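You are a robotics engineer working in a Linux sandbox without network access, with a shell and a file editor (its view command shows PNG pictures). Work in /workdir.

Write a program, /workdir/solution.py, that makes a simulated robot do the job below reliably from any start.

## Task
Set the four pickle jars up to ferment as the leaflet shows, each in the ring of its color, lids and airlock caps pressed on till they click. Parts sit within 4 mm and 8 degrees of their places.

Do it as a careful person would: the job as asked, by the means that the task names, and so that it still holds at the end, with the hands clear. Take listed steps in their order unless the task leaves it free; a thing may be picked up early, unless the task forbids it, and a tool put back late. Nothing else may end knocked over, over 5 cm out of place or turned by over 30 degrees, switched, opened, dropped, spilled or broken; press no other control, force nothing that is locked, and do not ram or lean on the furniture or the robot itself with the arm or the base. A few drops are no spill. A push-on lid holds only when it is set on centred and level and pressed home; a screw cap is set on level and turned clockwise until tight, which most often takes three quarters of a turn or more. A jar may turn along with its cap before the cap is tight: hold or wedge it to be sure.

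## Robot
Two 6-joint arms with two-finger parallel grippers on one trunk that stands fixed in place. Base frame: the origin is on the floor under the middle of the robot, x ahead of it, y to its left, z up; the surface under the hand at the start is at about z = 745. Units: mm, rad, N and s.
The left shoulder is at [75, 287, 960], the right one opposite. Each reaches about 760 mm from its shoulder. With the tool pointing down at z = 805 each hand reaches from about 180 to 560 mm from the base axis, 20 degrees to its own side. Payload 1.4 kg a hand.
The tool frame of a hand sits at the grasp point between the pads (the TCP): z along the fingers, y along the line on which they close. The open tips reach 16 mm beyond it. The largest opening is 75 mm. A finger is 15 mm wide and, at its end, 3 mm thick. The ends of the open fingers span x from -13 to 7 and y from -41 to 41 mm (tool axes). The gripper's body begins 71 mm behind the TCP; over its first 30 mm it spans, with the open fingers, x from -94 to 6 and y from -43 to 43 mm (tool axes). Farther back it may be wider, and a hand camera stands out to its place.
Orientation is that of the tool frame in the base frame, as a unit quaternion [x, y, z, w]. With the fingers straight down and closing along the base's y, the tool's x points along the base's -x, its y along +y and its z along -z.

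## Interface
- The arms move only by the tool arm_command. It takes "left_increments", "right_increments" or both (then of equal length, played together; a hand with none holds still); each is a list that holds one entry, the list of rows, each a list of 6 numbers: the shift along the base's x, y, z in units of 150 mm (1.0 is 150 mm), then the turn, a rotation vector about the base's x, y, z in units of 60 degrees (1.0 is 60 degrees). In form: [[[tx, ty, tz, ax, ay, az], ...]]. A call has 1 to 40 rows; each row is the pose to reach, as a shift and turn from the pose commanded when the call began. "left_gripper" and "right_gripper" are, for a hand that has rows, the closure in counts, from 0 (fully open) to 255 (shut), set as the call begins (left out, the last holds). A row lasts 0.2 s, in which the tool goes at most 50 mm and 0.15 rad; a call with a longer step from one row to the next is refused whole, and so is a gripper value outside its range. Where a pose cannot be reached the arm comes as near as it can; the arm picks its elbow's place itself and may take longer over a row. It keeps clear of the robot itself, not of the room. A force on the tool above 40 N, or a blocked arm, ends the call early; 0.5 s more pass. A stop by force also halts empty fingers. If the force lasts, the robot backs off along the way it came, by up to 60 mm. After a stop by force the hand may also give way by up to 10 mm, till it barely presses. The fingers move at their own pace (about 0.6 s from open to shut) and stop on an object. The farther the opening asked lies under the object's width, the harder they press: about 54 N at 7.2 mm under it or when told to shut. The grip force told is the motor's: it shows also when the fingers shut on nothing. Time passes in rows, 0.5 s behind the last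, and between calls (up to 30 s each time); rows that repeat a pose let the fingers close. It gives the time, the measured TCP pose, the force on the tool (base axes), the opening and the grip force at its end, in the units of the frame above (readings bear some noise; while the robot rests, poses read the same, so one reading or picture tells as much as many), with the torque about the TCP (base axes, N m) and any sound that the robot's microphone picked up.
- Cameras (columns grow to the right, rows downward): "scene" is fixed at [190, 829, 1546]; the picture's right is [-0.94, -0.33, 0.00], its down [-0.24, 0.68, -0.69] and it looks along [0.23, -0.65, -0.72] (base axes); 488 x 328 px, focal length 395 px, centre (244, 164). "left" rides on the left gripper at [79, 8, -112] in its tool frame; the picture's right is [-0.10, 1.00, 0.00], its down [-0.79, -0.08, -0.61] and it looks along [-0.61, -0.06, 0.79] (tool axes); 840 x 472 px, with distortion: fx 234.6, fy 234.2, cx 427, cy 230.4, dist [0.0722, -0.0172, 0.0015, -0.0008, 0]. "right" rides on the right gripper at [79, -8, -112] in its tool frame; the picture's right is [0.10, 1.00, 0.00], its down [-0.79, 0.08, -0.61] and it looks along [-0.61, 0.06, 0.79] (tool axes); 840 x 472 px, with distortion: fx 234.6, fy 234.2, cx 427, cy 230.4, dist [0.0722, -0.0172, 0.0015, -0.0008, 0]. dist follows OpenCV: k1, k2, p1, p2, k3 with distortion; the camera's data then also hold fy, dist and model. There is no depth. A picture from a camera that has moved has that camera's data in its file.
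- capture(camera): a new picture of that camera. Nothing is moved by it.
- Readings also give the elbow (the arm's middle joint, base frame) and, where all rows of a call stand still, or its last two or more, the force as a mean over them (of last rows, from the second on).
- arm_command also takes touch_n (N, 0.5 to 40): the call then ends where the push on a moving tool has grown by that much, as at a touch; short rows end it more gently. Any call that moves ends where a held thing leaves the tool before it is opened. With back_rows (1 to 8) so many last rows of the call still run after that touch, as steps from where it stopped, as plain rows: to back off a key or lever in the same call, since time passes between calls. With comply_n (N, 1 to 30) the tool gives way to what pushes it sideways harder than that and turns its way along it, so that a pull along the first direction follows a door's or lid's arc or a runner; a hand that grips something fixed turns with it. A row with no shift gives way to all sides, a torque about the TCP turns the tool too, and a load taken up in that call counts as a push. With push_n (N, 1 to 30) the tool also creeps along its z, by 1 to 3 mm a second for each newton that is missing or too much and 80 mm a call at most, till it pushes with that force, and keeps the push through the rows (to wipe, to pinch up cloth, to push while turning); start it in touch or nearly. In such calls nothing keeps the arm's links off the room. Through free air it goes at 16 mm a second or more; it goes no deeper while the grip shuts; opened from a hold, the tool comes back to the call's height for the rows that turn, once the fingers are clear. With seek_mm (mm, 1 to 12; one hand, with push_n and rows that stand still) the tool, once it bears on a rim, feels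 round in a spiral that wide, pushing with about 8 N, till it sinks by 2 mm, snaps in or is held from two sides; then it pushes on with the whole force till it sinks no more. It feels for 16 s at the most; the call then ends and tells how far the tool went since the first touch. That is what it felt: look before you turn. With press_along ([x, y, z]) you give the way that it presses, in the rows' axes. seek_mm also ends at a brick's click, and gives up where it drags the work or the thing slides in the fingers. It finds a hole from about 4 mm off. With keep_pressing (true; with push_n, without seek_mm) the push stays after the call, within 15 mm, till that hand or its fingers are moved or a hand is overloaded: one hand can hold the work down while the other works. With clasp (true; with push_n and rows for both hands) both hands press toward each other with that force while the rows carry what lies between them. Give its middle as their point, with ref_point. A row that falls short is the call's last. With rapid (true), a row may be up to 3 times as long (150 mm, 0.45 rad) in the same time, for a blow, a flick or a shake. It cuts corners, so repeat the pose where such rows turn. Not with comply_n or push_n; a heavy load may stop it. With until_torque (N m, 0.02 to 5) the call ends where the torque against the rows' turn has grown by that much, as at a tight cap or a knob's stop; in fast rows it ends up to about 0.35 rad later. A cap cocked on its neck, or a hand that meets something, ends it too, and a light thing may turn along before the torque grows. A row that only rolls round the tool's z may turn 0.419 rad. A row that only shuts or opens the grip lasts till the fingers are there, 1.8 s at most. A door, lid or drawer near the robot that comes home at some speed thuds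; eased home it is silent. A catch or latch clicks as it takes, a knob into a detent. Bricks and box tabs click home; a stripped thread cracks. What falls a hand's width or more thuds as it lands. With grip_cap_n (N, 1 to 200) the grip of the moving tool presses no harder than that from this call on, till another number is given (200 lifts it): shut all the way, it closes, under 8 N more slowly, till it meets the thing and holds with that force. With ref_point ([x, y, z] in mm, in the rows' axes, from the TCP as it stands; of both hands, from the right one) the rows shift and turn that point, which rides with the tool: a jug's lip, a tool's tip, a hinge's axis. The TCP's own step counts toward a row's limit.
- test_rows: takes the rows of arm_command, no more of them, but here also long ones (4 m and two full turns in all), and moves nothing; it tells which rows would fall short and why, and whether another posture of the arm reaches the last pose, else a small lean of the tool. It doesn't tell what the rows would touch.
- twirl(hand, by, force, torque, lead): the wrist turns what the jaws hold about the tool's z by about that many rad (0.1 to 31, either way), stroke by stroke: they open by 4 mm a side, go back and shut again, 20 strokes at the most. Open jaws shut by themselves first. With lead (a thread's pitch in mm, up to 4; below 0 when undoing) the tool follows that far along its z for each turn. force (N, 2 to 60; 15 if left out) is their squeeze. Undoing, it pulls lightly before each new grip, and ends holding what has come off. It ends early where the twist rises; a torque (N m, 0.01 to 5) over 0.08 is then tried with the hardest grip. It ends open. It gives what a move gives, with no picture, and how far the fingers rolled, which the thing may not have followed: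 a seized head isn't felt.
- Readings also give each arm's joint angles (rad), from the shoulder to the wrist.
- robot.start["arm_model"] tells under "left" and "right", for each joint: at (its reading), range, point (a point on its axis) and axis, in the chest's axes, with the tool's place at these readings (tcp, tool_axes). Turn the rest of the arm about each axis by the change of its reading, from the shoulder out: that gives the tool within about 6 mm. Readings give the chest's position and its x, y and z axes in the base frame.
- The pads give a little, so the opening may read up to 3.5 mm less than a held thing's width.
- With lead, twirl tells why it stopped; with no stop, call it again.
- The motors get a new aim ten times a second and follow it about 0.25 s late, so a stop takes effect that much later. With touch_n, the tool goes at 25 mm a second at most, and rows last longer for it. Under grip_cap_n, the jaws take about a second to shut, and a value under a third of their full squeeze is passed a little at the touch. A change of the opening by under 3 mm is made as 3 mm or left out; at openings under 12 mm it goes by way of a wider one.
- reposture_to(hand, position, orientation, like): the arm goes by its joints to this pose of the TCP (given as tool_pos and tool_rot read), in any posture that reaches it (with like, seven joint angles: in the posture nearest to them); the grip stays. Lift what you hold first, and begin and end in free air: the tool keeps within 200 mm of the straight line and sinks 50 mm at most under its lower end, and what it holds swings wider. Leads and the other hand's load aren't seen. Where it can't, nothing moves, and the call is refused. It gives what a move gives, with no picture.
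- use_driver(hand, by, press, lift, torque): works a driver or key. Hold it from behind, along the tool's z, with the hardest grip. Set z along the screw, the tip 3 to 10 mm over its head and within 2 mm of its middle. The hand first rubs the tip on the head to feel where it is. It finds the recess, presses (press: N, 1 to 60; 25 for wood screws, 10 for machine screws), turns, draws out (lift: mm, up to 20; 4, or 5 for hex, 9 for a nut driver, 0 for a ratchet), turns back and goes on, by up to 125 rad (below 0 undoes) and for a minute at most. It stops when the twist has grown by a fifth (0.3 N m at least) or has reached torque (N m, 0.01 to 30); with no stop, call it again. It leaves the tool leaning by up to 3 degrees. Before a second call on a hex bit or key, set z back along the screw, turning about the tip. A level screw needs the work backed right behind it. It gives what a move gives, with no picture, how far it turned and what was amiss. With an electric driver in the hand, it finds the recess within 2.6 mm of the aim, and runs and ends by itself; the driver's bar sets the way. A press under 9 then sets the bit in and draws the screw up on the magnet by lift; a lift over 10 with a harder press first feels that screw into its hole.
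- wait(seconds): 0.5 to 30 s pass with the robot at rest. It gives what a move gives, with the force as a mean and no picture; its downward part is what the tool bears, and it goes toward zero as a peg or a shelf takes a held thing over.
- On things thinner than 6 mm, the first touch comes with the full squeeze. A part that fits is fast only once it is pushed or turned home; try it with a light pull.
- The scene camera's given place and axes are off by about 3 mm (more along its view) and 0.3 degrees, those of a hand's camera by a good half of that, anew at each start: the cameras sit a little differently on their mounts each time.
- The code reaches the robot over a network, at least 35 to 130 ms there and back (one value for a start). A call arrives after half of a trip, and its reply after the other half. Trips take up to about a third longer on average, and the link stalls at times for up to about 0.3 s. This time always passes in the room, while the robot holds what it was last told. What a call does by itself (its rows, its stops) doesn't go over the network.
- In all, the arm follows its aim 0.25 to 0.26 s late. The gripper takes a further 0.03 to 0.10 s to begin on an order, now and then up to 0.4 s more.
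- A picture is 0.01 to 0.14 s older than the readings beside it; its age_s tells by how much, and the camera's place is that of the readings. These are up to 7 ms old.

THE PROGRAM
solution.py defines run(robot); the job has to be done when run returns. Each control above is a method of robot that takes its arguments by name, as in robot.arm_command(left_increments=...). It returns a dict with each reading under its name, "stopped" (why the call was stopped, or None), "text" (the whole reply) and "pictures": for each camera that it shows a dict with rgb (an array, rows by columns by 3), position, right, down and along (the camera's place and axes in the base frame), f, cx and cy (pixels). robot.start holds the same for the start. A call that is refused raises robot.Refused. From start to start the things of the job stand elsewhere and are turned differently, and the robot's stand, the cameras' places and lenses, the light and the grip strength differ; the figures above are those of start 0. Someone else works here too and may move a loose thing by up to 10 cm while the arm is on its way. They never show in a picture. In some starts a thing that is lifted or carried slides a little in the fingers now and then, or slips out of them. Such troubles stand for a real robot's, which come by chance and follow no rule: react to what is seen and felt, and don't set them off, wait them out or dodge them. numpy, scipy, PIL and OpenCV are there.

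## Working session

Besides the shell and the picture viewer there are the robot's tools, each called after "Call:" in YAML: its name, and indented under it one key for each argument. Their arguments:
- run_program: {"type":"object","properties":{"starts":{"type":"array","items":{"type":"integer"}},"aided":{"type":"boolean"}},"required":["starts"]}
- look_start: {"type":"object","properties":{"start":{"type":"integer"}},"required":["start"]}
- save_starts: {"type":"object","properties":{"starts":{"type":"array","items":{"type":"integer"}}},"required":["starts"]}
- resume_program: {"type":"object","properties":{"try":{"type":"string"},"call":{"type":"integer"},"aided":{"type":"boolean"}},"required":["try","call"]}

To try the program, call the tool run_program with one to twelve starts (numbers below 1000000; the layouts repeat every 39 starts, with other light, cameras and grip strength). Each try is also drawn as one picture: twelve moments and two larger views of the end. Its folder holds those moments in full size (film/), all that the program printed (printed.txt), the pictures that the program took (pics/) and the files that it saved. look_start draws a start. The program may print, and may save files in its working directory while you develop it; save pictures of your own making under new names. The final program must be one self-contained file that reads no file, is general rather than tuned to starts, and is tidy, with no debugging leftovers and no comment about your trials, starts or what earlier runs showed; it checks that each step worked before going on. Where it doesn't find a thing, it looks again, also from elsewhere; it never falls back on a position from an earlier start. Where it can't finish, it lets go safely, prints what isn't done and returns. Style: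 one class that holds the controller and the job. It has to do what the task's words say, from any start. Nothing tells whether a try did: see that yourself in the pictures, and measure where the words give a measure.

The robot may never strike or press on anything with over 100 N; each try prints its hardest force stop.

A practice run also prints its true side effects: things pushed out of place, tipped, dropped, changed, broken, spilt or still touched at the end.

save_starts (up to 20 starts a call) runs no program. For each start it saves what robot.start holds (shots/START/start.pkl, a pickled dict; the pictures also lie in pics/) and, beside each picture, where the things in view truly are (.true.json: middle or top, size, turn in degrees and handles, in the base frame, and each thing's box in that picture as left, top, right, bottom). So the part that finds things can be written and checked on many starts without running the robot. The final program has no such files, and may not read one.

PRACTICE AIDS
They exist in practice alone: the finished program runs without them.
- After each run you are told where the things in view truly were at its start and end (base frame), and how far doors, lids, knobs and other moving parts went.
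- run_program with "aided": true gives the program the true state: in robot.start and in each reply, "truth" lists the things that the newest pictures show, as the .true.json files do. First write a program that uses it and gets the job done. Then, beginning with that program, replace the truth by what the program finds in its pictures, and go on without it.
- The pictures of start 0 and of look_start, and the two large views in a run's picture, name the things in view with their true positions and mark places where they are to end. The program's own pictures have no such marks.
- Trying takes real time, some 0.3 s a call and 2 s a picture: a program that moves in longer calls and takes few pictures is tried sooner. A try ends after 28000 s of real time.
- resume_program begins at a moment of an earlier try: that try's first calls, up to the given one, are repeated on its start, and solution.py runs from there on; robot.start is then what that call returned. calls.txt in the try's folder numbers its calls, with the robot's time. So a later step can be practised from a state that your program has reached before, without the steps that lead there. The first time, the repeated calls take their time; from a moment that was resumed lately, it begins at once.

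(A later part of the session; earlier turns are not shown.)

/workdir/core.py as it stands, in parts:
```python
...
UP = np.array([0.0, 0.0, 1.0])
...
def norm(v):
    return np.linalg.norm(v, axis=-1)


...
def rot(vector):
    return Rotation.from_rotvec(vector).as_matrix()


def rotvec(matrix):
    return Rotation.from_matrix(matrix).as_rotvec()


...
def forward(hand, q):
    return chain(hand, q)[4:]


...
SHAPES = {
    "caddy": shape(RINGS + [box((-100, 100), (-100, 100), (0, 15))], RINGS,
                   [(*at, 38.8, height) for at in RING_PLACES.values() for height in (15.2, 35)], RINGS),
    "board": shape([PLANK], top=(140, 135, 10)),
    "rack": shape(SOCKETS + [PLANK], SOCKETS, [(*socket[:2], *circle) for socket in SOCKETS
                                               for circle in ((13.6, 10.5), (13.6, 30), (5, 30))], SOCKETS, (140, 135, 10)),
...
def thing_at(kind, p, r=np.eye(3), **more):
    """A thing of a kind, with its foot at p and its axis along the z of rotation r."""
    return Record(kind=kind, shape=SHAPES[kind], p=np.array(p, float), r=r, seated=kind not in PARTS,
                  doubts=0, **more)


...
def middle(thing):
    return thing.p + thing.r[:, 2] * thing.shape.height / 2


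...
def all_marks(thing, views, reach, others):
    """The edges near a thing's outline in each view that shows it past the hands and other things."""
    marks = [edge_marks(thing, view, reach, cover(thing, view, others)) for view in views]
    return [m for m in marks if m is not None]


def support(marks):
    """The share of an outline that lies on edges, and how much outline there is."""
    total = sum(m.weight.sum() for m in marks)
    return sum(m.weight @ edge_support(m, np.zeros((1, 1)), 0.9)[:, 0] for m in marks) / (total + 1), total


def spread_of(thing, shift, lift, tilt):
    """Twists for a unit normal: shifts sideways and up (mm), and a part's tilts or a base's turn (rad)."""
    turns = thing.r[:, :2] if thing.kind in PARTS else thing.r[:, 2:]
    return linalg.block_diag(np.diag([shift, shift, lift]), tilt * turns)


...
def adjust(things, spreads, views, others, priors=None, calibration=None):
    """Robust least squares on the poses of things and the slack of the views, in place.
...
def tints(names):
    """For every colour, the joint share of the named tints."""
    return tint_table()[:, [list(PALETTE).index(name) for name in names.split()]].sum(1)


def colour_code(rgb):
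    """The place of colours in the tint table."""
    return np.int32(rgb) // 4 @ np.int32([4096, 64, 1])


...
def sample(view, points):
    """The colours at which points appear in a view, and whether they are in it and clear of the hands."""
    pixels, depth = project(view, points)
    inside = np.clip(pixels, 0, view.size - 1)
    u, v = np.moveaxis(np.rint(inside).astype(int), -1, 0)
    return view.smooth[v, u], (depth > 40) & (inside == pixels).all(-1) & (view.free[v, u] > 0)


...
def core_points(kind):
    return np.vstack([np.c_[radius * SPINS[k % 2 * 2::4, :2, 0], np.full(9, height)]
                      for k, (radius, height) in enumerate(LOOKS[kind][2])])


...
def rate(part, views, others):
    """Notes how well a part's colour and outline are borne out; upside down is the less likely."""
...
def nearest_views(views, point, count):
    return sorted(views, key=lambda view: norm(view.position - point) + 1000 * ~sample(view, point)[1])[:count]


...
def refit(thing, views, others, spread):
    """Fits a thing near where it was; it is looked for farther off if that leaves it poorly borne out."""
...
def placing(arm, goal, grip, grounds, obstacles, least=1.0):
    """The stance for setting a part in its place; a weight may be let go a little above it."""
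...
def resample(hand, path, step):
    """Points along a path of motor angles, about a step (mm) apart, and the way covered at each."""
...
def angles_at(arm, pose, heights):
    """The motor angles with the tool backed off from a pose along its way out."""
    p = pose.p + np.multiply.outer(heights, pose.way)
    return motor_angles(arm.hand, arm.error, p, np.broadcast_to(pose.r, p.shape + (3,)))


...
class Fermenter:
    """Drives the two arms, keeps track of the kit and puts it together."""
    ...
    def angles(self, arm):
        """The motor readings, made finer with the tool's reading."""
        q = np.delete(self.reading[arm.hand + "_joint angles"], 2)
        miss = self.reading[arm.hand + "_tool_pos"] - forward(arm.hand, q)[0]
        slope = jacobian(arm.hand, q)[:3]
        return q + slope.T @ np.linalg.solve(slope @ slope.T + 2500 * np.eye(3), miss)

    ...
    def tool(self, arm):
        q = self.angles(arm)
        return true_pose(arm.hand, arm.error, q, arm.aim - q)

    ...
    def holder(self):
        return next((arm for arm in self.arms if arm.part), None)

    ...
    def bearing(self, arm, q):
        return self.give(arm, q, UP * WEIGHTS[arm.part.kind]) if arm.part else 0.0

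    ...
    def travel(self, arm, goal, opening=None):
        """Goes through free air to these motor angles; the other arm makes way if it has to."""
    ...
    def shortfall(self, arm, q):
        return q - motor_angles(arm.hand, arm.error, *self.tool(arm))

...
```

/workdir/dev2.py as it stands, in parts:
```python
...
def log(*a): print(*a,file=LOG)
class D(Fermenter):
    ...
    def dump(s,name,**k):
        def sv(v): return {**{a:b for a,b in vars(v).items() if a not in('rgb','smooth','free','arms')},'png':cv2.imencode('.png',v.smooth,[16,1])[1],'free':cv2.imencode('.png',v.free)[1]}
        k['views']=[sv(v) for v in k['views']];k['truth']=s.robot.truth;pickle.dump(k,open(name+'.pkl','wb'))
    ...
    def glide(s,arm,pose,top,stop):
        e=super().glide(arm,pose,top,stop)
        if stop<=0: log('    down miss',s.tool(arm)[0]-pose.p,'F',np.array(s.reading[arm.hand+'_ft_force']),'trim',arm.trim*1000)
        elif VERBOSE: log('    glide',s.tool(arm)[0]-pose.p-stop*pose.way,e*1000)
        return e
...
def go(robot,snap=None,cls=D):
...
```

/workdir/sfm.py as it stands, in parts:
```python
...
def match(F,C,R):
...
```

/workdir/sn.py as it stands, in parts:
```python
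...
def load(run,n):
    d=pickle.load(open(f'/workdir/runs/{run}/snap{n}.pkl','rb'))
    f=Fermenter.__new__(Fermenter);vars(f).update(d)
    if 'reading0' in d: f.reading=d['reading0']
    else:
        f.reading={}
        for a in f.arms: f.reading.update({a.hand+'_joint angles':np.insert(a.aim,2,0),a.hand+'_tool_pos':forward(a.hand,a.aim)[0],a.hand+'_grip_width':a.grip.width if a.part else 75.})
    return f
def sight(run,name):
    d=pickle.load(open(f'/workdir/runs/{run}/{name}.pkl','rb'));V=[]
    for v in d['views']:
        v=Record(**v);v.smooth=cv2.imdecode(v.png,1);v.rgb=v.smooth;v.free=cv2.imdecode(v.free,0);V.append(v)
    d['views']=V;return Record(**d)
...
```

```bash
cd /workdir; cat > t44.py <<'E'
from sn import *
run,n=sys.argv[1:3]
d=sight(run,'survey'+n);V=d.views;T=d.old+d.boards
for t in T: t.shape=SHAPES[t.kind]
def sup(): return np.array([support(all_marks(t,V,1,T))[0] for t in T])
print(''.join(t.kind[0] for t in T));s0=sup();print((s0*100).astype(int),s0.mean())
P0=[(v.position.copy(),v.rotation.copy()) for v in V]
for it in range(3):
    t0=time.time()
    adjust(T,[spread_of(t,0.1,0.1,0.001) for t in T],V,[]);s=sup();print((s*100).astype(int),s.mean(),time.time()-t0)
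for v,(p,r) in zip(V,P0): print(v.hand,p.round(),v.position-p,rotvec(v.rotation@r.T)*1000, v.lag*1000)
E
export OMP_NUM_THREADS=1; python3 t44.py 024_start43 145 2>&1 | tail -30; python3 t44.py 024_start62 249 2>&1 | head -5
```

```text
cllllccccwwjjjaaaarb
[39 52 51 55 50 45 53 48 52 42 42 38 39 47 44 41 43 49 53 54] 0.47248612583541927
[62 71 68 70 70 70 75 74 74 60 57 48 47 59 56 49 50 57 76 76] 0.6395528588648153 1.8748540878295898
[67 74 72 72 73 76 80 75 76 63 57 49 49 61 56 53 50 57 78 78] 0.6638528901877472 1.864534616470337
[71 75 74 75 74 76 81 75 76 62 57 51 51 61 56 53 51 58 78 79] 0.6716680255326872 1.7846417427062988
left [ 469.  226. 1014.] [-2.25 -0.1   0.02] [ 0.13  2.15 14.21] [  6.73  16.85 -20.5   16.76 -16.67 -23.16]
left [ 453.  281. 1076.] [0.1  0.21 0.25] [0.78 1.82 5.05] [ -9.3  -31.49  13.74 -17.49  28.31 -19.36]
left [ 463.  578. 1089.] [0.53 0.26 0.52] [ 4.7  -2.9   5.27] [ -4.23  22.84 -25.33  24.6  -17.53 -19.02]
left [351. 618. 974.] [-0.91 -0.65  0.38] [2.49 3.32 6.  ] [ -8.05 -28.66   8.28  19.68 -31.77 -16.63]
left [ 100.  520. 1009.] [-0.65  0.35 -0.45] [ 0.91  1.2  -1.5 ] [ -8.87 -18.82  21.35 -25.56  11.99  24.71]
left [ 112.  317. 1077.] [ 0.2   2.18 -0.38] [ 2.73 -3.   -2.18] [ 0.82 -5.47  9.42 24.26 15.5  28.4 ]
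left [272. 304. 962.] [-0.45 -0.26 -0.41] [0.02 7.61 8.19] [ 10.2   15.52   9.08 -39.89  -8.42 -14.07]
left [  80.   93. 1006.] [0.49 0.01 0.72] [ 1.06  3.72 -9.47] [  9.03 -18.44 -17.98  30.22  33.82  49.65]
left [ 430.   30. 1078.] [-1.15 -0.45 -0.48] [ 1.27 -7.05 -0.53] [ -6.93  17.74 -21.06 -14.54 -20.34  20.7 ]
left [ 496.  168. 1053.] [-0.14 -0.56  0.47] [-3.33 -0.03  1.21] [ -5.49  22.34 -16.73  18.62  15.09  19.44]
left [ 465.  329. 1025.] [0. 0. 0.] [0. 0. 0.] [ -5.29  26.78 -30.57  11.53  13.7  -28.32]
right [ 472. -206. 1017.] [-2.12  0.25 -0.21] [  2.13  -1.81 -10.63] [  9.05  27.07 -28.08  17.74 -12.49 -21.11]
right [ 462. -297. 1080.] [-0.66  0.19  0.56] [-0.49 -3.34 -0.42] [ -7.47 -33.56  14.43 -17.91  22.81 -11.45]
right [ 475. -577. 1091.] [0.21 0.63 0.52] [-4.16 -4.81 -4.07] [ -5.65  22.49 -18.42  16.96 -17.84 -25.28]
right [ 355. -618.  970.] [ 0.64 -0.03 -0.25] [ 0.54 -2.41 -1.1 ] [ -8.09 -33.79  21.44  13.46 -30.17  15.71]
right [  74. -555. 1009.] [-0.51 -0.21  0.47] [1.28 3.19 0.91] [ -4.6  -20.14  17.05 -22.79  17.77  22.94]
right [ 102. -336. 1079.] [-0.37  0.94  0.93] [-3.25  1.52 -0.92] [11.58 -4.91 12.34 19.84 15.58 27.67]
right [ 282. -304.  963.] [-0.3  -0.18 -0.37] [-1.46  9.36  0.36] [  6.64   6.64  20.37 -34.57  15.16  16.38]
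right [  94.  -78. 1003.] [ 0.12 -0.33  0.2 ] [-1.78  0.46  9.88] [  8.38 -10.84 -26.91  33.98  30.61  50.11]
right [ 428.   -5. 1069.] [-1.15  1.8  -0.94] [-3.75 -0.57  2.65] [ -6.11  18.06 -17.32 -20.39 -19.67  18.28]
right [ 473. -173. 1044.] [0.18 1.34 0.46] [ 2.31 -6.15 -0.07] [ -3.22  24.28 -26.36  27.7   13.13 -16.81]
right [ 471. -343. 1020.] [-0.54  0.06 -0.87] [-3.64  1.08 -1.26] [ -5.43  23.49 -27.28  21.13  17.35 -16.88]
cllllccccwwwwjjjjaaaabr
[58 68 67 68 63 74 71 76 67 25 29 53 34 55 49 47 48 49 55 52 45 80 69] 0.5715123608331136
[71 76 75 73 69 81 81 82 75 33 35 57 38 56 50 50 54 56 60 55 49 90 78] 0.6331735310070804 2.235941171646118
[72 76 75 73 69 81 81 82 75 34 35 57 42 56 51 53 56 56 60 55 49 90 78] 0.6382966031765221 2.2567403316497803
[72 76 75 73 69 81 82 82 75 34 35 57 44 56 52 55 57 56 60 55 49 90 78] 0.6416995601067587 2.300650119781494
```

```bash
cd /workdir; for s in 43 53 57 62 72; do ls runs/024_start$s/pics | wc -l; python3 - <<E
import glob,json,numpy as np
a=[json.load(open(f)).get('age_s') for f in sorted(glob.glob('runs/024_start$s/pics/*.json')) if 'true' not in f]
print($s,a[:30])
E
done; sed -n 1,12p runs/024_start43/calls.txt | cut -c1-150; cat $(ls runs/024_start43/pics/*.json | sed -n 9p) | head -c 900
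```

```text
670
43 [0.086, 0.087, 0.103, 0.082, 0.11, 0.093, 0.108, 0.11, 0.103, 0.088, 0.095, 0.087, 0.096, 0.104, 0.103, 0.098, 0.09, 0.097, 0.085, 0.092, 0.082, 0.099, 0.078, 0.076, 0.105, 0.096, 0.078, 0.093, 0.106, 0.094]
532
53 [0.026, 0.023, 0.028, 0.051, 0.036, 0.022, 0.042, 0.048, 0.045, 0.043, 0.04, 0.048, 0.036, 0.047, 0.038, 0.026, 0.046, 0.033, 0.052, 0.039, 0.036, 0.037, 0.031, 0.043, 0.031, 0.034, 0.054, 0.049, 0.052, 0.041]
514
57 [0.053, 0.036, 0.081, 0.038, 0.053, 0.026, 0.021, 0.038, 0.053, 0.025, 0.05, 0.045, 0.043, 0.034, 0.047, 0.019, 0.025, 0.041, 0.034, 0.029, 0.021, 0.023, 0.037, 0.042, 0.023, 0.033, 0.037, 0.02, 0.03, 0.023]
558
62 [0.034, 0.032, 0.046, 0.043, 0.036, 0.02, 0.027, 0.043, 0.021, 0.023, 0.03, 0.018, 0.023, 0.032, 0.032, 0.035, 0.029, 0.023, 0.049, 0.032, 0.048, 0.032, 0.016, 0.042, 0.03, 0.043, 0.036, 0.028, 0.025, 0.04]
634
72 [0.039, 0.038, 0.064, 0.036, 0.029, 0.035, 0.041, 0.038, 0.044, 0.027, 0.033, 0.04, 0.036, 0.042, 0.046, 0.042, 0.049, 0.032, 0.049, 0.021, 0.051, 0.023, 0.021, 0.037, 0.032, 0.018, 0.024, 0.044, 0.05, 0.047]
1 3.1 s arm_command
2 6.1 s arm_command
3 10.3 s arm_command
4 10.3 s capture
5 12.7 s arm_command
6 12.8 s capture
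7 15.6 s arm_command
8 15.6 s capture
9 18.6 s arm_command
10 18.7 s capture
11 21.9 s arm_command
12 22.0 s capture
{"position": [106.0, 320.7, 1078.1], "right": [0.0501, 0.9976, -0.0468], "down": [0.5238, 0.0137, 0.8518], "along": [0.8504, -0.0671, -0.5219], "f": 234.6, "cx": 427.0, "cy": 230.4, "fy": 234.2, "dist": [0.0722, -0.0172, 0.0015, -0.0008, 0], "model": "radial", "age_s": 0.103}
```

```bash
cd /workdir; cat > t45.py <<'E'
from sn import *
import glob,core
def has(d,jar):
    J=[t for t in d.truth if 'jar' in t['name'] and norm(np.array(t['centre'])-middle(jar))<30]
    if not J: return -1
    return int(any('weight' in t['name'] and norm(np.array(t['centre'])[:2]-J[0]['centre'][:2])<10 for t in d.truth))
for run,ns in (('024_start62',(249,373)),('024_start57',(209,314)),('024_start43',(308,469)),('024_start72',(290,))):
  for n in ns:
    d=sight(run,f'survey{n}');V=d.views;T=d.old+d.boards
    for t in T+d.things: t.shape=SHAPES[t.kind]
    for it in range(2): adjust(T,[spread_of(t,0.1,0.1,0.001) for t in T],V,[])
    O=[t for t in d.things if t.kind!='weight']
    for jar in [t for t in d.things if t.kind=='jar' and t.seated]:
        out=[]
        for small in (('weight','cap'),()):
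            core.SMALL=small
            w=thing_at('weight',jar.p+67*UP,tint='mint');N=nearest_views(V,middle(w),9)
            sh=refit(w,N,O,(1.5,1.5,0.03));rate(w,N,[]);out+=[int(sh*100),int(w.match*100),(w.p-jar.p-67*UP).round(1)]
        core.SMALL=('weight','cap')
        w=thing_at('weight',jar.p+67*UP,tint='mint')
        pts=core_points('weight')+w.p
        per=[int(100*tints('mint')[colour_code(c[s])].mean()) if s.mean()>.7 else -1 for c,s in (sample(v,pts) for v in N)]
        print(run[-2:],n,jar.tint[:3],'HAS',has(d,jar),*out,per)
E
OMP_NUM_THREADS=1 python3 t45.py 2>&1 | tail -40
```

```text
62 249 gre HAS 1 49 64 [2.5 1.1 0.7] 60 64 [2.5 1.2 1.1] [72, 71, 57, 33, 55, 58, 42, 48, -1]
62 249 ora HAS 1 35 31 [0.2 1.6 0.6] 65 31 [0.5 1.6 0.9] [32, 20, 28, 42, 45, 27, 34, 54, -1]
62 249 pur HAS 0 7 0 [-0.3  0.3 -0.8] 41 0 [-1.7  0.9 -3. ] [0, 0, 0, 0, 0, 0, 0, 0, 0]
62 249 yel HAS 1 38 51 [-0.4 -1.5  0.5] 65 52 [-0.5 -1.5  0.6] [60, -1, 47, 51, 58, 33, 38, 53, 39]
62 373 gre HAS 1 51 62 [2.2 0.7 0.8] 61 62 [2.3 0.6 0.9] [77, -1, 50, 76, 39, 54, 34, 58, -1]
62 373 ora HAS 1 39 47 [0.6 0.1 0.3] 65 47 [0.3 0.4 0.6] [66, 40, 57, 49, 27, 41, 26, 37, -1]
62 373 pur HAS 0 7 0 [ 0.6  0.3 -1.7] 38 0 [ 1.7 -0.  -3.4] [0, 0, 0, 0, 0, 0, 0, 0, 3]
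62 373 yel HAS 1 39 50 [-0.3 -1.4  0.3] 65 49 [-0.4 -1.4  0.5] [60, 52, -1, 45, 37, 42, 34, 50, 32]
57 209 gre HAS 0 17 4 [-0.9 -0.3 -2.6] 47 5 [-3.6 -0.6 -2.5] [1, 5, 5, 1, 19, -1, -1, -1, -1]
57 209 ora HAS 0 8 0 [ 0.4 -0.1  0.4] 53 0 [-4.5 -1.6 -2.3] [-1, 0, 0, 0, 0, 0, -1, -1, -1]
57 209 pur HAS 0 12 5 [-1.5 -0.7 -2.7] 57 3 [-2.  -4.3 -3.3] [15, 8, 0, 0, 0, -1, -1, -1, -1]
57 209 yel HAS 0 8 0 [-1.5 -0.7 -1.3] 50 0 [-2.8 -1.3 -2.3] [0, 0, 0, 0, -1, -1, -1, -1, -1]
57 314 gre HAS 1 54 79 [-0.3 -1.   0.3] 59 79 [-0.2 -0.9  0.4] [83, 93, 88, 86, 52, 79, 43, 53, 87]
57 314 ora HAS 1 47 62 [-0.2  0.7  0.6] 63 62 [-0.2  1.2  0.6] [70, 70, 72, 48, 65, 46, 37, 65, 42]
57 314 pur HAS 0 7 0 [0.  0.1 0.5] 39 0 [-1.8 -1.3 -3.8] [0, 0, 0, 0, 0, 9, 0, 0, -1]
57 314 yel HAS 1 50 69 [-0.8 -0.7  0.2] 67 70 [-0.9 -0.7  0.5] [89, 62, 75, -1, -1, 50, 48, 69, 53]
43 308 gre HAS 0 17 8 [-0.4  1.4  0.4] 39 8 [-0.7  0.7 -1.2] [3, 0, 4, 22, 5, 46, 7, 2, 18]
43 308 pur HAS 0 8 0 [-0.5  0.  -1.2] 40 0 [ 1.   0.1 -3.4] [0, 0, 0, 0, 0, 1, 4, 1, 0]
43 308 yel HAS 0 7 0 [ 0.6  0.  -0.6] 39 1 [-1.4 -0.3 -4.4] [0, 0, 0, -1, 0, 0, 5, 0, 0]
43 469 gre HAS 1 48 78 [-0.9  0.5  1.3] 53 78 [-0.7  0.6  1.3] [81, 82, 75, 81, 85, 79, 84, 83, 81]
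43 469 pur HAS 1 48 75 [0.8 0.6 1.2] 56 76 [0.6 0.4 1.3] [77, 82, 66, 75, 77, 71, -1, 65, 75]
43 469 yel HAS 0 6 0 [-0.3 -0.8 -0.4] 37 0 [-3.   0.4 -3.5] [0, 0, 0, 0, 0, -1, 0, 1, 0]
43 469 ora HAS 0 7 0 [ 0.4 -0.3 -0.5] 40 0 [ 0.  -0.2 -4.6] [-1, 0, 0, 7, 0, 0, 1, 0, 0]
72 290 ora HAS 0 7 0 [-0.5 -1.  -1.6] 41 0 [-3.7 -5.3 -3.5] [0, 0, 0, 0, 0, 0, 1, 0, 0]
```

```bash
cd /workdir; cat > st.py <<'E'
import sys,re,glob,collections
C=collections.defaultdict(list)
for f in sys.argv[1:]:
    kind=None
    for l in open(f+'/log.txt'):
        m=re.match(r'\d+ DELIVER (\w+)',l)
        if m: kind=m[1];C[kind].append('')
        elif kind and l.startswith('    load'): C[kind][-1]+='.'
        elif kind and l.startswith('    pressed'): C[kind][-1]+='+' if 'True' in l else 'X'
for k,v in C.items(): print(k,' '.join(v))
E
python3 st.py runs/024_start{53,72,57,43} runs/02[123]_start25; grep -A14 "DELIVER lid" runs/024_start72/log.txt | cut -c1-170 | head -50
```

```text
jar ..+ .. ....+ ..+ ..+ ...+ ..+ ....+ ..+ ...+ ..+ ..+ ..+ ..+ ..+ ..+ ...+
weight ..+ ..+ ...+ ...+ ...+ .....+ ...+ .X..X.+ ..X...X.X.X.X.X ..+ ...+ ..+ . ....X.. ....+ .. ...+
lid ..+ ..+ ....+ ..+ ...+ ..+ ...+ ...+ .+ .+ .+ .+
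airlock .+ ..+ ...X..+ .+ ..+ .+ ..+ ..+ .. .. . . . . .. ...+ ..+ .+ .+
cap ..+ ..+ ....+ ...+ .+ . ..+ ...+ ..+ .+ ...X. ....+ .. ..X..+ ..+
474 DELIVER lid green right lean 53 drop 0 gap 6.9
    load 480 [-0.1  0.1 -2.1] 0.6deg goal [-0.4 -0.1  0.1] off [-1.5 -0.1 11.3] tilt 0.9 [62, 49] ?
    load 483 [-0.4  0.2  0.8] 0.4deg goal [-0.4  0.4  0.1] off [ 0.1 -1.4 19.9] tilt 0.6 [51, 47] ?
    load 486 [-0. -0.  0.] 0.3deg goal [-0.   0.5 -0.2] off [ 0.3 -0.5 17.2] tilt 0.2 [54, 48] ?
    down miss [1.  0.2 0.7] F [ 1.3 -1.   5.7] trim [ 0.2 -4.5 -1.7 -4.9 -0.5 -0.5]
      push z+0.3 F [-2.5 -2.4  5.5] xy [1.8 0.4] tilt 0.7
    EXTRA 489 {'heard': 'snap'}
      push z-0.9 F [-2.6 -3.3  5.1] xy [2.1 0.3] tilt 0.8
    pressed True
    sits 493 True [67] [ 1.7 -1.5 -1.1] 0.9deg
493 FETCH lid right [ 666.1 -322.8  768.1] tilt 1 lean 45 w25 h30 gap 14.0 t=904 cpu=88
    sight 496 [-0.2  1.1 -0.2] 0.8deg [66]
    down miss [-1.1 -0.8 -0.3] F [ 0.3 -1.4  2.8] trim [-0.7 -6.5  1.6 -7.7 -1.1 -2.9]
    width 24.7 grip [-0.  -1.1  0.1]
499 DELIVER lid orange right lean 45 drop 0 gap 6.5
    load 504 [ 1.2  0.2 -0.4] 0.4deg goal [-0.1  0.2 -0.2] off [-1.9  0.3 13.5] tilt 1.3 [56, 48] ERR [ 0.4 -0.6 -0.5]
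    load 507 [-0.3 -0.2 -0.4] 0.2deg goal [-0.2 -0.1 -0. ] off [ 0.9 -0.3 18.5] tilt 0.7 [62, 51] ERR [-0.3 -0.2 -0.5]
    down miss [ 1.5 -0.8  0.7] F [0.3 0.  6. ] trim [-2.4 -2.3 -4.8 -3.2 -2.5  2.4]
      push z+0.7 F [2.4 0.4 6.4] xy [ 2.1 -0.2] tilt 0.5
    EXTRA 510 {'heard': 'snap'}
      push z-0.3 F [3.  1.4 7.4] xy [ 1.6 -1. ] tilt 0.5
    pressed True
    sits 514 True [76] [ 0.5 -2.1 -1. ] 0.3deg
514 FETCH lid right [ 575.9 -325.   768.7] tilt 0 lean 37 w25 h31 gap 14.0 t=941 cpu=89
    sight 517 [-0.5  0.8 -0.2] 0.3deg [68]
    down miss [-0.9  0.  -1.3] F [ 1.2 -0.2  3. ] trim [ 1.4 -3.5 -0.1 -4.8  2.9  2.3]
    width 24.7 grip [-0.4 -0.2 -1.2]
520 DELIVER lid purple right lean 37 drop 0 gap 5.8
    load 525 [ 0.8  0.9 -1.5] 0.2deg goal [-0.1 -0.7  0.2] off [-1.8  0.7 13.2] tilt 1.0 [66, 50] ?
    load 528 [-0.5  0.3  0.4] 0.7deg goal [-0.3  0.2  0.1] off [ 1.5 -0.8 16.8] tilt 0.7 [66, 45] ?
    load 531 [ 0.3 -0.3  0.7] 0.3deg goal [-1.5 -0.8 -0. ] off [ 1.1  0.7 19.5] tilt 0.3 [67, 47] ?
    down miss [1.  1.3 1.3] F [ 1.5 -0.2  5.1] trim [-1.4 -2.4 -5.3 -2.8 -3.7  3.5]
      push z+1.0 F [-2.  -2.2  7. ] xy [1.4 1.6] tilt 0.4
    EXTRA 534 {'heard': 'snap'}
      push z-0.2 F [3.9 0.9 7. ] xy [1.2 1.6] tilt 0.5
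    pressed True
    sits 538 True [74] [ 0.8  0.6 -0.8] 0.5deg
538 FETCH lid right [ 732.8 -235.9  763.5] tilt 10 lean 61 w25 h27 gap 14.0 t=983 cpu=91
    sight 541 [ 0.9  1.2 -0.3] 1.2deg [68]
    sight 543 [-0.6  0.2 -0.2] 0.4deg [73]
    down miss [ 3.7 -0.4  4.2] F [ 0.6 -0.5  3.2] trim [ -2.4  -1.6 -21.5  -3.6  -1.9  -0.9]
    width 23.9 grip [ 0.8 -0.9 -3.7]
547 DELIVER lid yellow right lean 61 drop 0 gap 3.7
    load 552 [ 1.  -1.1 -3.8] 1.0deg goal [-0.1 -1.3 -0.3] off [-0.4 -1.4 11.3] tilt 1.9 [59, 51] ERR [-0.1 -0.2 -4.7]
    load 555 [-0.3 -0.3  3.8] 1.0deg goal [-0.2  0.5 -0.1] off [-1.6 -0.3 21. ] tilt 1.0 [64, 50] ERR [ 0.5 -1.1 -1. ]
    load 558 [-0.7  0.2 -0. ] 1.0deg goal [ 0.2 -0.5 -0.3] off [ 0.6  0.3 18.5] tilt 1.0 [64, 52] ERR [0.4 0.2 0.5]
    down miss [1.  0.5 0.9] F [-0.7 -1.2  6. ] trim [ 2.  -4.5  1.  -9.6  2.7  0.3]
      push z+0.7 F [-1.9 -0.8  5.6] xy [1.6 0.2] tilt 1.4
    EXTRA 561 {'heard': 'snap'}
      push z-0.3 F [-3.8 -1.6  4.5] xy [ 2.1 -0. ] tilt 1.8
```

```bash
cd /workdir; cat > solution.py <<'E'
import sys; sys.path.insert(0,'/workdir')
import dev2
from dev2 import *
class X(D):
    def send(s,arm,aims,opening=None,**k):
        a0=arm.aim
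        try: super().send(arm,aims,opening,**k)
        finally: log('      n',s.robot.n,arm.hand,'lag',(arm.aim-s.angles(arm))*1000,'cmd',forward(arm.hand,arm.aim)[0],'read',s.reading[arm.hand+'_tool_pos'],s.reading['text'][:160].replace('\n','|'))
        if s.robot.n>166: raise KeyError
def run(robot): dev2.go(robot,snap=('024_start57',141),cls=X)
E
grep -B7 -A6 "pressed False" runs/024_start72/log.txt | cut -c1-150 | head -44;  grep -B7 -A3 "pressed False" runs/024_start43/log.txt | cut -c1-150 | head -24
```

```text
439 FETCH weight left [441.2 396.5 767.3] tilt 24 lean 29 w16 h32 gap 14.0 t=808 cpu=84
    sight 442 [ 0.3 -0.1  0. ] 0.3deg [72]
    down miss [ 0.3 -1.2 -1.1] F [0.4 0.7 4.3] trim [ 3.2  0.  -4.5  2.7  2.3  9.5]
    width 14.2 grip [ 1.1  3.2 -1.5]
445 DELIVER weight purple left lean 29 drop 7 gap 4.2
    load 450 [-0.4 -1.4 -0.3] 0.5deg goal [ 0.1 -0.8  0.1] off [-0.5  0.8 34.6] tilt 0.2 [57, 47] ERR [-1.4 -0.2  1.6]
    down miss [-0.4 -1.   7. ] F [11.6 -6.7  0.8] trim [ 1.2 -9.9  1.2 -0.7 -1.   6.8]
    pressed False
    load 455 [-0.3 -0.2 -0.1] 0.7deg goal [ 0.  -0.4 -0. ] off [-0.8 -1.2 43.4] tilt 0.7 [56, 51] ERR [-0.7 -0.1  3.4]
    load 458 [ 0.5  0.1 -0.3] 0.5deg goal [-0.1  0.   0.2] off [ 0.4  0.2 36.9] tilt 0.3 [54, 54] ERR [-0.7  0.1  1.9]
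    down miss [ 0.9 -0.3 10.2] F [ 8.5 -4.3  0.8] trim [ 0.5 -8.4  0.3 -0.2  0.9  3.3]
    pressed False
    load 463 [-0.5 -0.2  0.9] 0.3deg goal [ 0.4 -0.2 -0.2] off [ 0.3 -1.4 47.5] tilt 0.6 [51, 51] ERR [-1.9  0.6  3.5]
    down miss [-1.9  0.7 -4.1] F [-0.5  1.   3.6] trim [ 0.7 -4.7  9.1 -5.4  2.9  1.7]
    pressed True
    sits 468 True [45] [ 1.1 -0.8 -1.4] 1.7deg
468 FETCH lid right [ 573.5 -234.8  768.6] tilt 0 lean 53 w25 h29 gap 14.0 t=860 cpu=86
    sight 471 [-0.3  0.6 -0.4] 0.4deg [65]
    load 345 [ 4.   1.6 -5.1] 1.1deg goal [-0.9  1.3 -0. ] off [ 5.4 -0.3 34.4] tilt 1.1 [56, 41] ERR [ 4.6  2.6 -0.7]
345 DELIVER weight green right lean 14 drop 0 gap 3.2
    load 349 [ 1.9  0.4 -1.6] 1.2deg goal [-0.4  0.1 -0.1] off [ 1.9  0.9 37.2] tilt 1.1 [47, 44] ERR [ 6.6  2.9 -1.8]
    load 352 [-5.  -1.6  6.1] 1.4deg goal [-0.1 -0.1  0. ] off [-5.  -2.  44.1] tilt 1.4 [59, 48] ERR [2.1 0.3 4.1]
    load 355 [ 2.4  1.  -2.7] 0.1deg goal [ 0.5  0.5 -0.1] off [ 1.8  0.2 36.6] tilt 0.2 [52, 44] ERR [2.8 1.3 0.6]
    load 358 [ 0.9  0.1 -1. ] 1.2deg goal [ 0.1 -0.3 -0.1] off [ 0.4  0.9 38.5] tilt 0.9 [52, 47] ERR [4.3 2.  0.5]
    down miss [ 5.2  2.6 12.7] F [7.2 2.5 2.2] trim [  1.3 -11.3   6.5  -5.4   2.    3.8]
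    pressed False
    load 363 [-5.3 -2.2 -0.7] 2.9deg goal [-0.6  0.1 -0.1] off [-5.  -1.7 41.9] tilt 2.3 [45, 47] ERR [ 1.5  0.1 -0.2]
    load 366 [2.2 0.9 3. ] 8.3deg goal [ 0.2 -0.3 -0.1] off [ 0.6  0.6 42.9] tilt 8.2 [43, 47] ERR [4.3 1.4 2.8]
366 DELIVER weight green right lean 24 drop 7 gap 4.5
```

Call:
resume_program:
  try: "024_start57"
  call: 141
  aided: true

```text
start 57: the program ran to its end; ended at 328 s after 26 calls; force stops 0; side effects: none; picture: runs/025_start57/film.png
truly, at the start (base frame, mm): fermenting caddy middle [463.0, 120.0, 762.0], turned -83.0 degrees; cucumber pickle jar middle [583.0, 387.0, 804.0], turned -134.0 degrees; pickling weight middle [453.0, 412.0, 768.0], turned 117.0 degrees; airlock middle [627.0, -348.0, 775.0], turned 170.0 degrees; carrot pickle jar middle [479.0, 495.0, 804.0], turned -102.0 degrees; pickling weight middle [531.0, 289.0, 768.0], turned 179.0 degrees; airlock middle [516.0, -332.0, 775.0], turned 25.0 degrees; cabbage pickle jar middle [569.0, 499.0, 804.0], turned -82.0 degrees; pickling weight middle [353.0, 510.0, 768.0], turned 5.0 degrees; airlock middle [392.0, -237.0, 785.0], turned -63.0 degrees; lemon pickle jar middle [378.0, 328.0, 804.0], turned 14.0 degrees; pickling weight middle [348.0, 404.0, 768.0], turned 8.0 degrees; airlock middle [352.0, -354.0, 775.0], turned 24.0 degrees; fermenting lid middle [587.0, -98.0, 768.0], turned 25.0 degrees; airlock cap middle [331.0, -83.0, 761.0], turned -144.0 degrees; fermenting lid middle [560.0, -190.0, 768.0], turned -90.0 degrees
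truly, at the end (base frame, mm): fermenting caddy middle [464.0, 120.0, 762.0], turned -83.0 degrees; cucumber pickle jar middle [507.0, 176.0, 809.0], turned -164.0 degrees; pickling weight middle [453.0, 411.0, 768.0], turned 117.0 degrees; airlock middle [627.0, -348.0, 775.0], turned 170.0 degrees; carrot pickle jar middle [519.0, 76.0, 809.0], turned -152.0 degrees; pickling weight middle [531.0, 289.0, 768.0], turned 179.0 degrees; cabbage pickle jar middle [407.0, 164.0, 809.0], turned -122.0 degrees; pickling weight middle [353.0, 510.0, 768.0], turned 5.0 degrees; airlock middle [392.0, -237.0, 785.0], turned -63.0 degrees; lemon pickle jar middle [419.0, 65.0, 809.0], turned -17.0 degrees; pickling weight middle [519.0, 75.0, 839.0], turned -43.0 degrees; airlock middle [352.0, -354.0, 775.0], turned 24.0 degrees; fermenting lid middle [587.0, -98.0, 768.0], turned 25.0 degrees; airlock cap middle [331.0, -83.0, 761.0], turned -144.0 degrees; fermenting lid middle [560.0, -190.0, 768.0], turned -90.0 degrees; airlock cap middle [405.0, -128.0, 761.0], turned -90.0 degrees
lan.pick)
    ~~~~~~~~~~^^^^^^^^^^^^^^^^^^^^^^^^^^^^^^^^^^^^^^^^^^^^^^^^^^^^^^^^^^
  File "/workdir/dev2.py", line 45, in fetch
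    super().fetch(arm,part,grip,pose);log('    width',s.opening(arm),'grip',arm.grip.p-grip.p if arm.part else None)
    ~~~~~~~~~~~~~^^^^^^^^^^^^^^^^^^^^
  File "/workdir/core.py", line 1691, in fetch
    arm.trim = arm.trim + self.glide(arm, pose, clear + 22, clear)
                          ~~~~~~~~~~^^^^^^^^^^^^^^^^^^^^^^^^^^^^^^
  File "/workdir/dev2.py", line 49, in glide
    e=super().glide(arm,pose,top,stop)
  File "/workdir/core.py", line 1427, in glide
    self.send(arm, [*rise, rise[-1], *(q - run_up + sense * friction + steady + arm.trim)])
    ~~~~~~~~~^^^^^^^^^^^^^^^^^^^^^^^^^^^^^^^^^^^^^^^^^^^^^^^^^^^^^^^^^^^^^^^^^^^^^^^^^^^^^^
  File "solution.py", line 9, in send
    if s.robot.n>166: raise KeyError
                      ^^^^^^^^^^^^^^
KeyError

END [1, 2, 1, 1] calls 167 t 328 cpu 4
```

```bash
cd /workdir; cut -c1-260 runs/025_start57/log.txt | head -48; diff <(head -170 runs/025_start57/calls.txt) <(head -170 runs/024_start57/calls.txt) | head
```

```text
141 DELIVER weight orange left lean 21 drop 0 gap 3.4
      n 142 left lag [  0.3  26.3  -3.7 -19.1  -5.4  -6.5] cmd [519.3  74.1 908.8] read [515.8, 76.7, 919.7] time_s: 287.1|left_tool_pos: [515.8, 76.7, 919.7]|left_tool_rot: [0.252, 0.95, -0.046, 0.178]|left_ft_force: [-1.1, 0.3, 1.2]|left_wrist_torque: [0.06,
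      n 143 right lag [-10.9  19.6 -19.5 -20.6  21.9  16.5] cmd [496.3 -70.5 908. ] read [486.6, -67.5, 905.3] time_s: 292.1|left_tool_pos: [517.0, 76.1, 919.3]|left_tool_rot: [0.252, 0.95, -0.046, 0.181]|left_ft_force: [-1.0, 0.9, 1.6]|left_wrist_torque: [0.0
      n 144 left lag [  6.6  19.5   8.5 -18.7  11.7  12.7] cmd [513.9  73.6 882.4] read [514.0, 75.8, 893.6] time_s: 294.8|left_tool_pos: [514.0, 75.8, 893.6]|left_tool_rot: [0.255, 0.95, -0.046, 0.174]|left_ft_force: [1.9, 0.3, 3.9]|left_wrist_torque: [-0.03,
    load 146 [ 0.3 -0.9  0.3] 0.6deg goal [-0.1 -0.6  0.1] off [-1.9  0.9 33.4] tilt 0.4 [59, 64] ERR [ 0.2 -0.1  0.4]
      n 147 left lag [  7.9  14.9  31.7 -33.4  16.1  14.7] cmd [515.8  72.7 888.9] read [517.3, 74.2, 904.1] time_s: 298.5|left_tool_pos: [517.3, 74.2, 904.1]|left_tool_rot: [0.257, 0.949, -0.047, 0.179]|left_ft_force: [1.1, 0.5, 4.0]|left_wrist_torque: [0.02,
    load 149 [ 0.1 -0.3  0.2] 0.4deg goal [-0.2 -0.2 -0.1] off [ 1.8 -1.  44.2] tilt 0.5 [59, 66] ERR [-0.1  0.1  1.2]
      n 150 left lag [  7.8   9.2  20.6 -28.7  14.4  15.1] cmd [514.1  73.4 886. ] read [514.2, 75.8, 895.3] time_s: 301.6|left_tool_pos: [514.2, 75.8, 895.3]|left_tool_rot: [0.256, 0.95, -0.042, 0.175]|left_ft_force: [2.2, -0.9, 2.2]|left_wrist_torque: [-0.01
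    load 152 [ 0.1  0.  -0.2] 1.3deg goal [ 0.3 -0.1  0.1] off [-1.8  1.  35. ] tilt 1.7 [62, 65] ERR [-0.4  0.1  1. ]
      n 153 left lag [  7.6   3.6  11.4 -20.   13.7  16.2] cmd [514.8  72.4 889.7] read [514.4, 75.2, 893.9] time_s: 304.7|left_tool_pos: [514.4, 75.2, 893.9]|left_tool_rot: [0.258, 0.948, -0.035, 0.184]|left_ft_force: [4.7, -1.6, 1.7]|left_wrist_torque: [0.03
    load 155 [0.1 0.  0.2] 0.6deg goal [0.3 0.2 0. ] off [-1.1  0.7 33.5] tilt 0.9 [66, 65] ERR [-0.1  0.5  0.5]
      n 156 left lag [  6.7  22.2  18.8 -27.7  11.1  11.3] cmd [514.7  72.5 849.2] read [516.6, 73.8, 864.2] time_s: 309.2|left_tool_pos: [516.6, 73.8, 864.2]|left_tool_rot: [0.254, 0.946, -0.042, 0.195]|left_ft_force: [0.2, 0.7, 2.7]|left_wrist_torque: [0.02,
    down miss [ 1.3 -1.   4.1] F [0.2 0.7 2.7] trim [  0.8 -24.9   1.7  -5.8   1.1   4.3]
    pressed False
      n 157 left lag [  0.7 -13.1 -18.8  18.3  -0.3  -0.8] cmd [517.8  74.7 920.2] read [517.4, 75.3, 909.0] time_s: 311.2|left_tool_pos: [517.4, 75.3, 909.0]|left_tool_rot: [0.253, 0.947, -0.043, 0.191]|left_ft_force: [-5.1, 2.0, -4.6]|left_wrist_torque: [-0.
      n 158 left lag [  7.8   6.2  15.2 -19.5  16.6  12.8] cmd [515.7  72.3 894.1] read [516.1, 74.1, 900.8] time_s: 314.0|left_tool_pos: [516.1, 74.1, 900.8]|left_tool_rot: [0.254, 0.947, -0.044, 0.189]|left_ft_force: [3.5, -0.8, 3.2]|left_wrist_torque: [-0.0
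    load 160 [ 0.2 -0.2 -0.6] 0.8deg goal [-0.1 -0.1  0.1] off [ 0.9 -1.3 39.9] tilt 1.0 [64, 66] ERR [-0.  -0.   0.9]
      n 161 left lag [  6.5  19.6  17.3 -25.9  14.1  16.2] cmd [513.8  73.  849.6] read [515.3, 74.1, 862.9] time_s: 318.4|left_tool_pos: [515.3, 74.1, 862.9]|left_tool_rot: [0.259, 0.946, -0.036, 0.194]|left_ft_force: [0.6, 0.6, 3.0]|left_wrist_torque: [0.01,
    down miss [ 0.5 -0.6  2. ] F [0.6 0.6 3. ] trim [  1.  -24.5   2.2  -3.6   3.    2.2]
    pressed True
      n 162 left lag [ 1.4  1.2 -0.7  2.7  1.9  2. ] cmd [515.3  74.1 862.9] read [516.0, 74.3, 863.4] time_s: 319.3|left_tool_pos: [516.0, 74.3, 863.4]|left_tool_rot: [0.259, 0.945, -0.037, 0.197]|left_ft_force: [-1.2, 0.7, 0.6]|left_wrist_torque: [-0.01, 0.0
      n 163 left lag [ -0.7   7.1 -24.4  24.4  -1.1  -2. ] cmd [515.6  75.5 919.7] read [515.9, 75.0, 917.0] time_s: 321.5|left_tool_pos: [515.9, 75.0, 917.0]|left_tool_rot: [0.259, 0.946, -0.035, 0.192]|left_ft_force: [-7.2, 3.8, -3.6]|left_wrist_torque: [-0.
    sits 165 True [53] [ 0.4 -1.7 -1.9] 1.0deg
165 FETCH weight left [530.3 291.4 768.5] tilt 0 lean 13 w16 h33 gap 14.0 t=322 cpu=4
      n 166 left lag [ -0.2  21.6   2.  -27.5  -0.5   6.7] cmd [529.2 287.9 815.1] read [526.2, 288.3, 825.0] time_s: 325.9|left_tool_pos: [526.2, 288.3, 825.0]|left_tool_rot: [0.005, 0.994, 0.005, 0.108]|left_ft_force: [-4.3, -0.2, 2.5]|left_wrist_torque: [-0
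      n 167 left lag [  3.1  24.   18.8 -24.7   9.6  10.5] cmd [523.4 285.9 789.4] read [527.5, 286.1, 804.5] time_s: 328.5|left_tool_pos: [527.5, 286.1, 804.5]|left_tool_rot: [0.003, 0.994, 0.007, 0.111]|left_ft_force: [-0.2, 1.0, 3.1]|left_wrist_torque: [-0.
!! lan.pick)
    ~~~~~~~~~~^^^^^^^^^^^^^^^^^^^^^^^^^^^^^^^^^^^^^^^^^^^^^^^^^^^^^^^^^^
  File "/workdir/dev2.py", line 45, in fetch
    super().fetch(arm,part,grip,pose);log('    width',s.opening(arm),'grip',arm.grip.p-grip.p if arm.part else None)
    ~~~~~~~~~~~~~^^^^^^^^^^^^^^^^^^^^
  File "/workdir/core.py", line 1691, in fetch
    arm.trim = arm.trim + self.glide(arm, pose, clear + 22, clear)
                          ~~~~~~~~~~^^^^^^^^^^^^^^^^^^^^^^^^^^^^^^
  File "/workdir/dev2.py", line 49, in glide
    e=super().glide(arm,pose,top,stop)
  File "/workdir/core.py", line 1427, in glide
    self.send(arm, [*rise, rise[-1], *(q - run_up + sense * friction + steady + arm.trim)])
    ~~~~~~~~~^^^^^^^^^^^^^^^^^^^^^^^^^^^^^^^^^^^^^^^^^^^^^^^^^^^^^^^^^^^^^^^^^^^^^^^^^^^^^^
  File "solution.py", line 9, in send
    if s.robot.n>166: raise KeyError
                      ^^^^^^^^^^^^^^
KeyError

!! END [1, 2, 1, 1] calls 167 t 328 cpu 4
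144,167c144,170
< 144 294.8 s arm_command
< 145 294.9 s capture
< 146 295.0 s capture
< 147 298.5 s arm_command
< 148 298.5 s capture
< 149 298.7 s capture
< 150 301.6 s arm_command
< 151 301.6 s capture
< 152 301.8 s capture
```

```bash
cd /workdir; cat > solution.py <<'E'
import sys; sys.path.insert(0,'/workdir')
import dev2
from dev2 import *
class X(D):
    def gl(s,arm,pose,top,stop,v):
        if v==0: return Fermenter.glide(s,arm,pose,top,stop)
        RU=np.array([0.012,0.025,0.02,0.025,0.025,0.025])
        change=np.subtract(*angles_at(arm,pose,[top-22,top]))
        sense=np.where(np.abs(change)>0.004,np.sign(change),1)
        if v<=2: left=np.linspace(1,0,5+int((top-stop)/7))**1.4
        elif v==3: left=np.linspace(1,0,7)
        elif v==4: left=np.linspace(1,0,4)
        elif v==5: left=np.linspace(1,0,14)**1.6
        q=angles_at(arm,pose,stop+(top-stop)*left)
        run_up=sense*np.maximum(RU-np.abs(change),0)*(np.clip(3*left-2,0,1) if v==1 else left)[:,None]
        friction,steady=s.friction(arm,q[-1]),s.bearing(arm,q[-1]);here=s.angles(arm)
        rise=resample(arm.hand,[here,q[0]-run_up[0]],14)[0]
        rise=rise[1:]+friction*np.tanh((rise[-1]-here)/0.004)+steady
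        down=q-run_up+sense*friction+steady+arm.trim
        s.send(arm,[*rise,rise[-1],*down,down[-1]])
        return s.shortfall(arm,q[-1])
    def run(s):
        arm=s.holder();rs=np.random.default_rng(1);out=[]
        for colour in ('orange','purple','green'):
            goal=s.goal('weight',colour);place=placing(arm,goal,arm.grip,s.grounds,[t for t in s.things if t is not arm.part],-3)
            s.travel(arm,angles_at(arm,place,75));arm.trim=np.zeros(6)
            log(colour,'change',np.subtract(*angles_at(arm,place,[50,72]))*1000)
            for v in range(6):
                E=[];Q=[]
                for k in range(6):
                    pose=Record(p=place.p+rs.normal(0,1,3),r=rot(rs.normal(0,0.008,3))@place.r,way=UP)
                    Q.append(s.gl(arm,pose,72,50,v)*1000);E.append(s.tool(arm)[0]-pose.p-50*UP)
                E=np.array(E);Q=np.array(Q);out.append((colour,v,E,Q));log(colour,v,'mean',E.mean(0),'sd',E.std(0,ddof=1).round(2).tolist(),'q',Q.mean(0),Q.std(0,ddof=1))
        pickle.dump(out,open('out.pkl','wb'))
def run(robot): dev2.go(robot,snap=('024_start57',141),cls=X)
E
```

```text
(no output)
```

Call:
resume_program:
  try: "024_start57"
  call: 141
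  aided: true

```text
start 57: the program ran to its end; ended at 622 s after 111 calls; force stops 0; side effects: pj weight4 is still touched; pj weight4 does not stay where it was left; picture: runs/026_start57/film.png
truly, at the start (base frame, mm): fermenting caddy middle [463.0, 120.0, 762.0], turned -83.0 degrees; cucumber pickle jar middle [583.0, 387.0, 804.0], turned -134.0 degrees; pickling weight middle [453.0, 412.0, 768.0], turned 117.0 degrees; airlock middle [627.0, -348.0, 775.0], turned 170.0 degrees; carrot pickle jar middle [479.0, 495.0, 804.0], turned -102.0 degrees; pickling weight middle [531.0, 289.0, 768.0], turned 179.0 degrees; airlock middle [516.0, -332.0, 775.0], turned 25.0 degrees; cabbage pickle jar middle [569.0, 499.0, 804.0], turned -82.0 degrees; pickling weight middle [353.0, 510.0, 768.0], turned 5.0 degrees; airlock middle [392.0, -237.0, 785.0], turned -63.0 degrees; lemon pickle jar middle [378.0, 328.0, 804.0], turned 14.0 degrees; pickling weight middle [348.0, 404.0, 768.0], turned 8.0 degrees; airlock middle [352.0, -354.0, 775.0], turned 24.0 degrees; fermenting lid middle [587.0, -98.0, 768.0], turned 25.0 degrees; airlock cap middle [331.0, -83.0, 761.0], turned -144.0 degrees; fermenting lid middle [560.0, -190.0, 768.0], turned -90.0 degrees
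truly, at the end (base frame, mm): fermenting caddy middle [464.0, 120.0, 762.0], turned -83.0 degrees; cucumber pickle jar middle [507.0, 176.0, 809.0], turned -164.0 degrees; pickling weight middle [453.0, 411.0, 768.0], turned 117.0 degrees; carrot pickle jar middle [519.0, 76.0, 809.0], turned -152.0 degrees; pickling weight middle [531.0, 289.0, 768.0], turned 179.0 degrees; cabbage pickle jar middle [407.0, 164.0, 809.0], turned -122.0 degrees; pickling weight middle [353.0, 510.0, 768.0], turned 5.0 degrees; lemon pickle jar middle [419.0, 65.0, 809.0], turned -17.0 degrees; pickling weight middle [508.0, 176.0, 887.0], turned -36.0 degrees; fermenting lid middle [587.0, -98.0, 768.0], turned 25.0 degrees; fermenting lid middle [560.0, -190.0, 768.0], turned -90.0 degrees; airlock cap middle [405.0, -128.0, 761.0], turned -90.0 degrees; fermenting lid middle [475.0, -61.0, 768.0], turned -106.0 degrees; fermenting lid middle [470.0, -190.0, 768.0], turned -90.0 degrees; first fermenting set parts board middle [484.0, 405.0, 750.0], turned -87.0 degrees; fermenting set leaflet middle [828.0, 169.0, 878.0], turned -83.0 degrees
END [1, 1, 1, 1] calls 252 t 622 cpu 1
```

```bash
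cd /workdir; cat runs/026_start57/log.txt
```

```text
orange change [  0.3  -8.9 103.  -94.1   0.1   0.3]
orange 0 mean [-1.1  0.5 -4.8] sd [0.59, 0.44, 3.18] q [ -0.7 -12.    4.3  -6.9  -0.5   3.8] [0.7 5.3 3.1 3.1 1.5 1.3]
orange 1 mean [-0.8  0.  -3. ] sd [0.52, 0.45, 0.71] q [-0.7 -9.7  6.9 -7.9  1.2  4. ] [1.2 2.5 4.8 3.6 1.6 1.1]
orange 2 mean [-0.5  0.5 -2.7] sd [0.34, 0.56, 1.01] q [ 0.5 -9.7  7.9 -8.4  1.8  5.5] [1.1 3.7 7.1 5.8 0.8 1.9]
orange 3 mean [-0.9  0.7 -3.6] sd [0.56, 0.55, 0.45] q [ -0.  -11.7   8.8 -11.    0.6   5.7] [1.6 3.3 7.  4.8 1.9 1.9]
orange 4 mean [-1.1  0.4 -3.4] sd [0.27, 0.25, 0.52] q [-0.2 -9.8  6.  -8.9  1.9  6.3] [1.  3.3 6.1 4.6 1.6 1.8]
orange 5 mean [-0.8  0.4 -2.8] sd [0.47, 0.25, 0.14] q [ -0.1 -11.1  10.3 -11.6   0.8   4. ] [1.3 2.4 4.3 4.  2.5 1.8]
purple change [  0.3  18.5  66.6 -85.1   0.1   0.3]
purple 0 mean [-0.5  0.3 -1.7] sd [0.31, 0.57, 0.3] q [-0.2 -5.2  0.6 -2.2  0.2  3.5] [1.3 2.4 3.5 2.6 1.  1.6]
purple 1 mean [-0.9  0.2 -2. ] sd [0.31, 0.18, 0.45] q [-0.5 -6.6  1.8 -4.8  0.7  2.3] [1.8 2.3 3.1 3.3 3.  1.9]
purple 2 mean [-1.   0.5 -2.5] sd [0.6, 0.34, 1.14] q [-0.1 -7.1  0.7 -3.9  0.7  4.8] [1.4 2.6 4.8 4.5 1.9 1.5]
purple 3 mean [-1.1  0.6 -2.4] sd [1.02, 0.42, 0.87] q [ 0.2 -7.8  1.9 -6.1  1.3  6.7] [2.3 2.8 5.4 3.1 3.7 1.8]
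purple 4 mean [-1.2  0.6 -2.9] sd [0.51, 0.42, 0.44] q [ 0.5 -7.4 -0.4 -3.7  1.8  4.6] [1.2 3.1 3.6 2.6 1.8 2.1]
purple 5 mean [-0.5  0.6 -1.7] sd [0.14, 0.45, 0.31] q [ 0.6 -7.9  4.7 -7.5  0.2  4.2] [1.7 0.8 1.9 2.7 1.6 0.9]
green change [  0.2   7.7  75.5 -83.2   0.1   0.2]
green 0 mean [-0.9 -0.3 -2.5] sd [0.29, 0.47, 0.63] q [-2.  -9.   6.1 -8.3 -1.7  2.3] [1.5 2.2 4.8 3.6 2.5 1.8]
green 1 mean [-0.7  0.3 -2.4] sd [0.75, 0.67, 0.75] q [-0.1 -8.1  4.9 -7.  -0.2  3.7] [1.1 2.9 6.1 4.1 2.  1.7]
green 2 mean [-1.   0.1 -2.9] sd [0.57, 0.59, 0.9] q [-0.6 -7.2  1.8 -4.7  0.4  3.3] [1.9 2.1 4.9 4.7 3.1 2.7]
green 3 mean [-1.1  0.2 -3.1] sd [0.82, 0.84, 0.86] q [-1.  -8.5  3.2 -6.4 -0.3  6.3] [2.9 3.5 4.8 2.8 3.3 2.3]
green 4 mean [-1.4  0.5 -3.4] sd [0.58, 0.65, 0.66] q [ 0.4 -8.9  2.9 -7.6  1.2  3.8] [1.8 3.8 7.2 5.5 1.7 2.1]
green 5 mean [-0.5  0.3 -2.7] sd [0.18, 0.25, 0.76] q [ 0.9 -8.6  4.5 -5.6  2.9  4.5] [1.1 1.9 1.4 1.4 3.  2.2]
!! END [1, 1, 1, 1] calls 252 t 622 cpu 1
```

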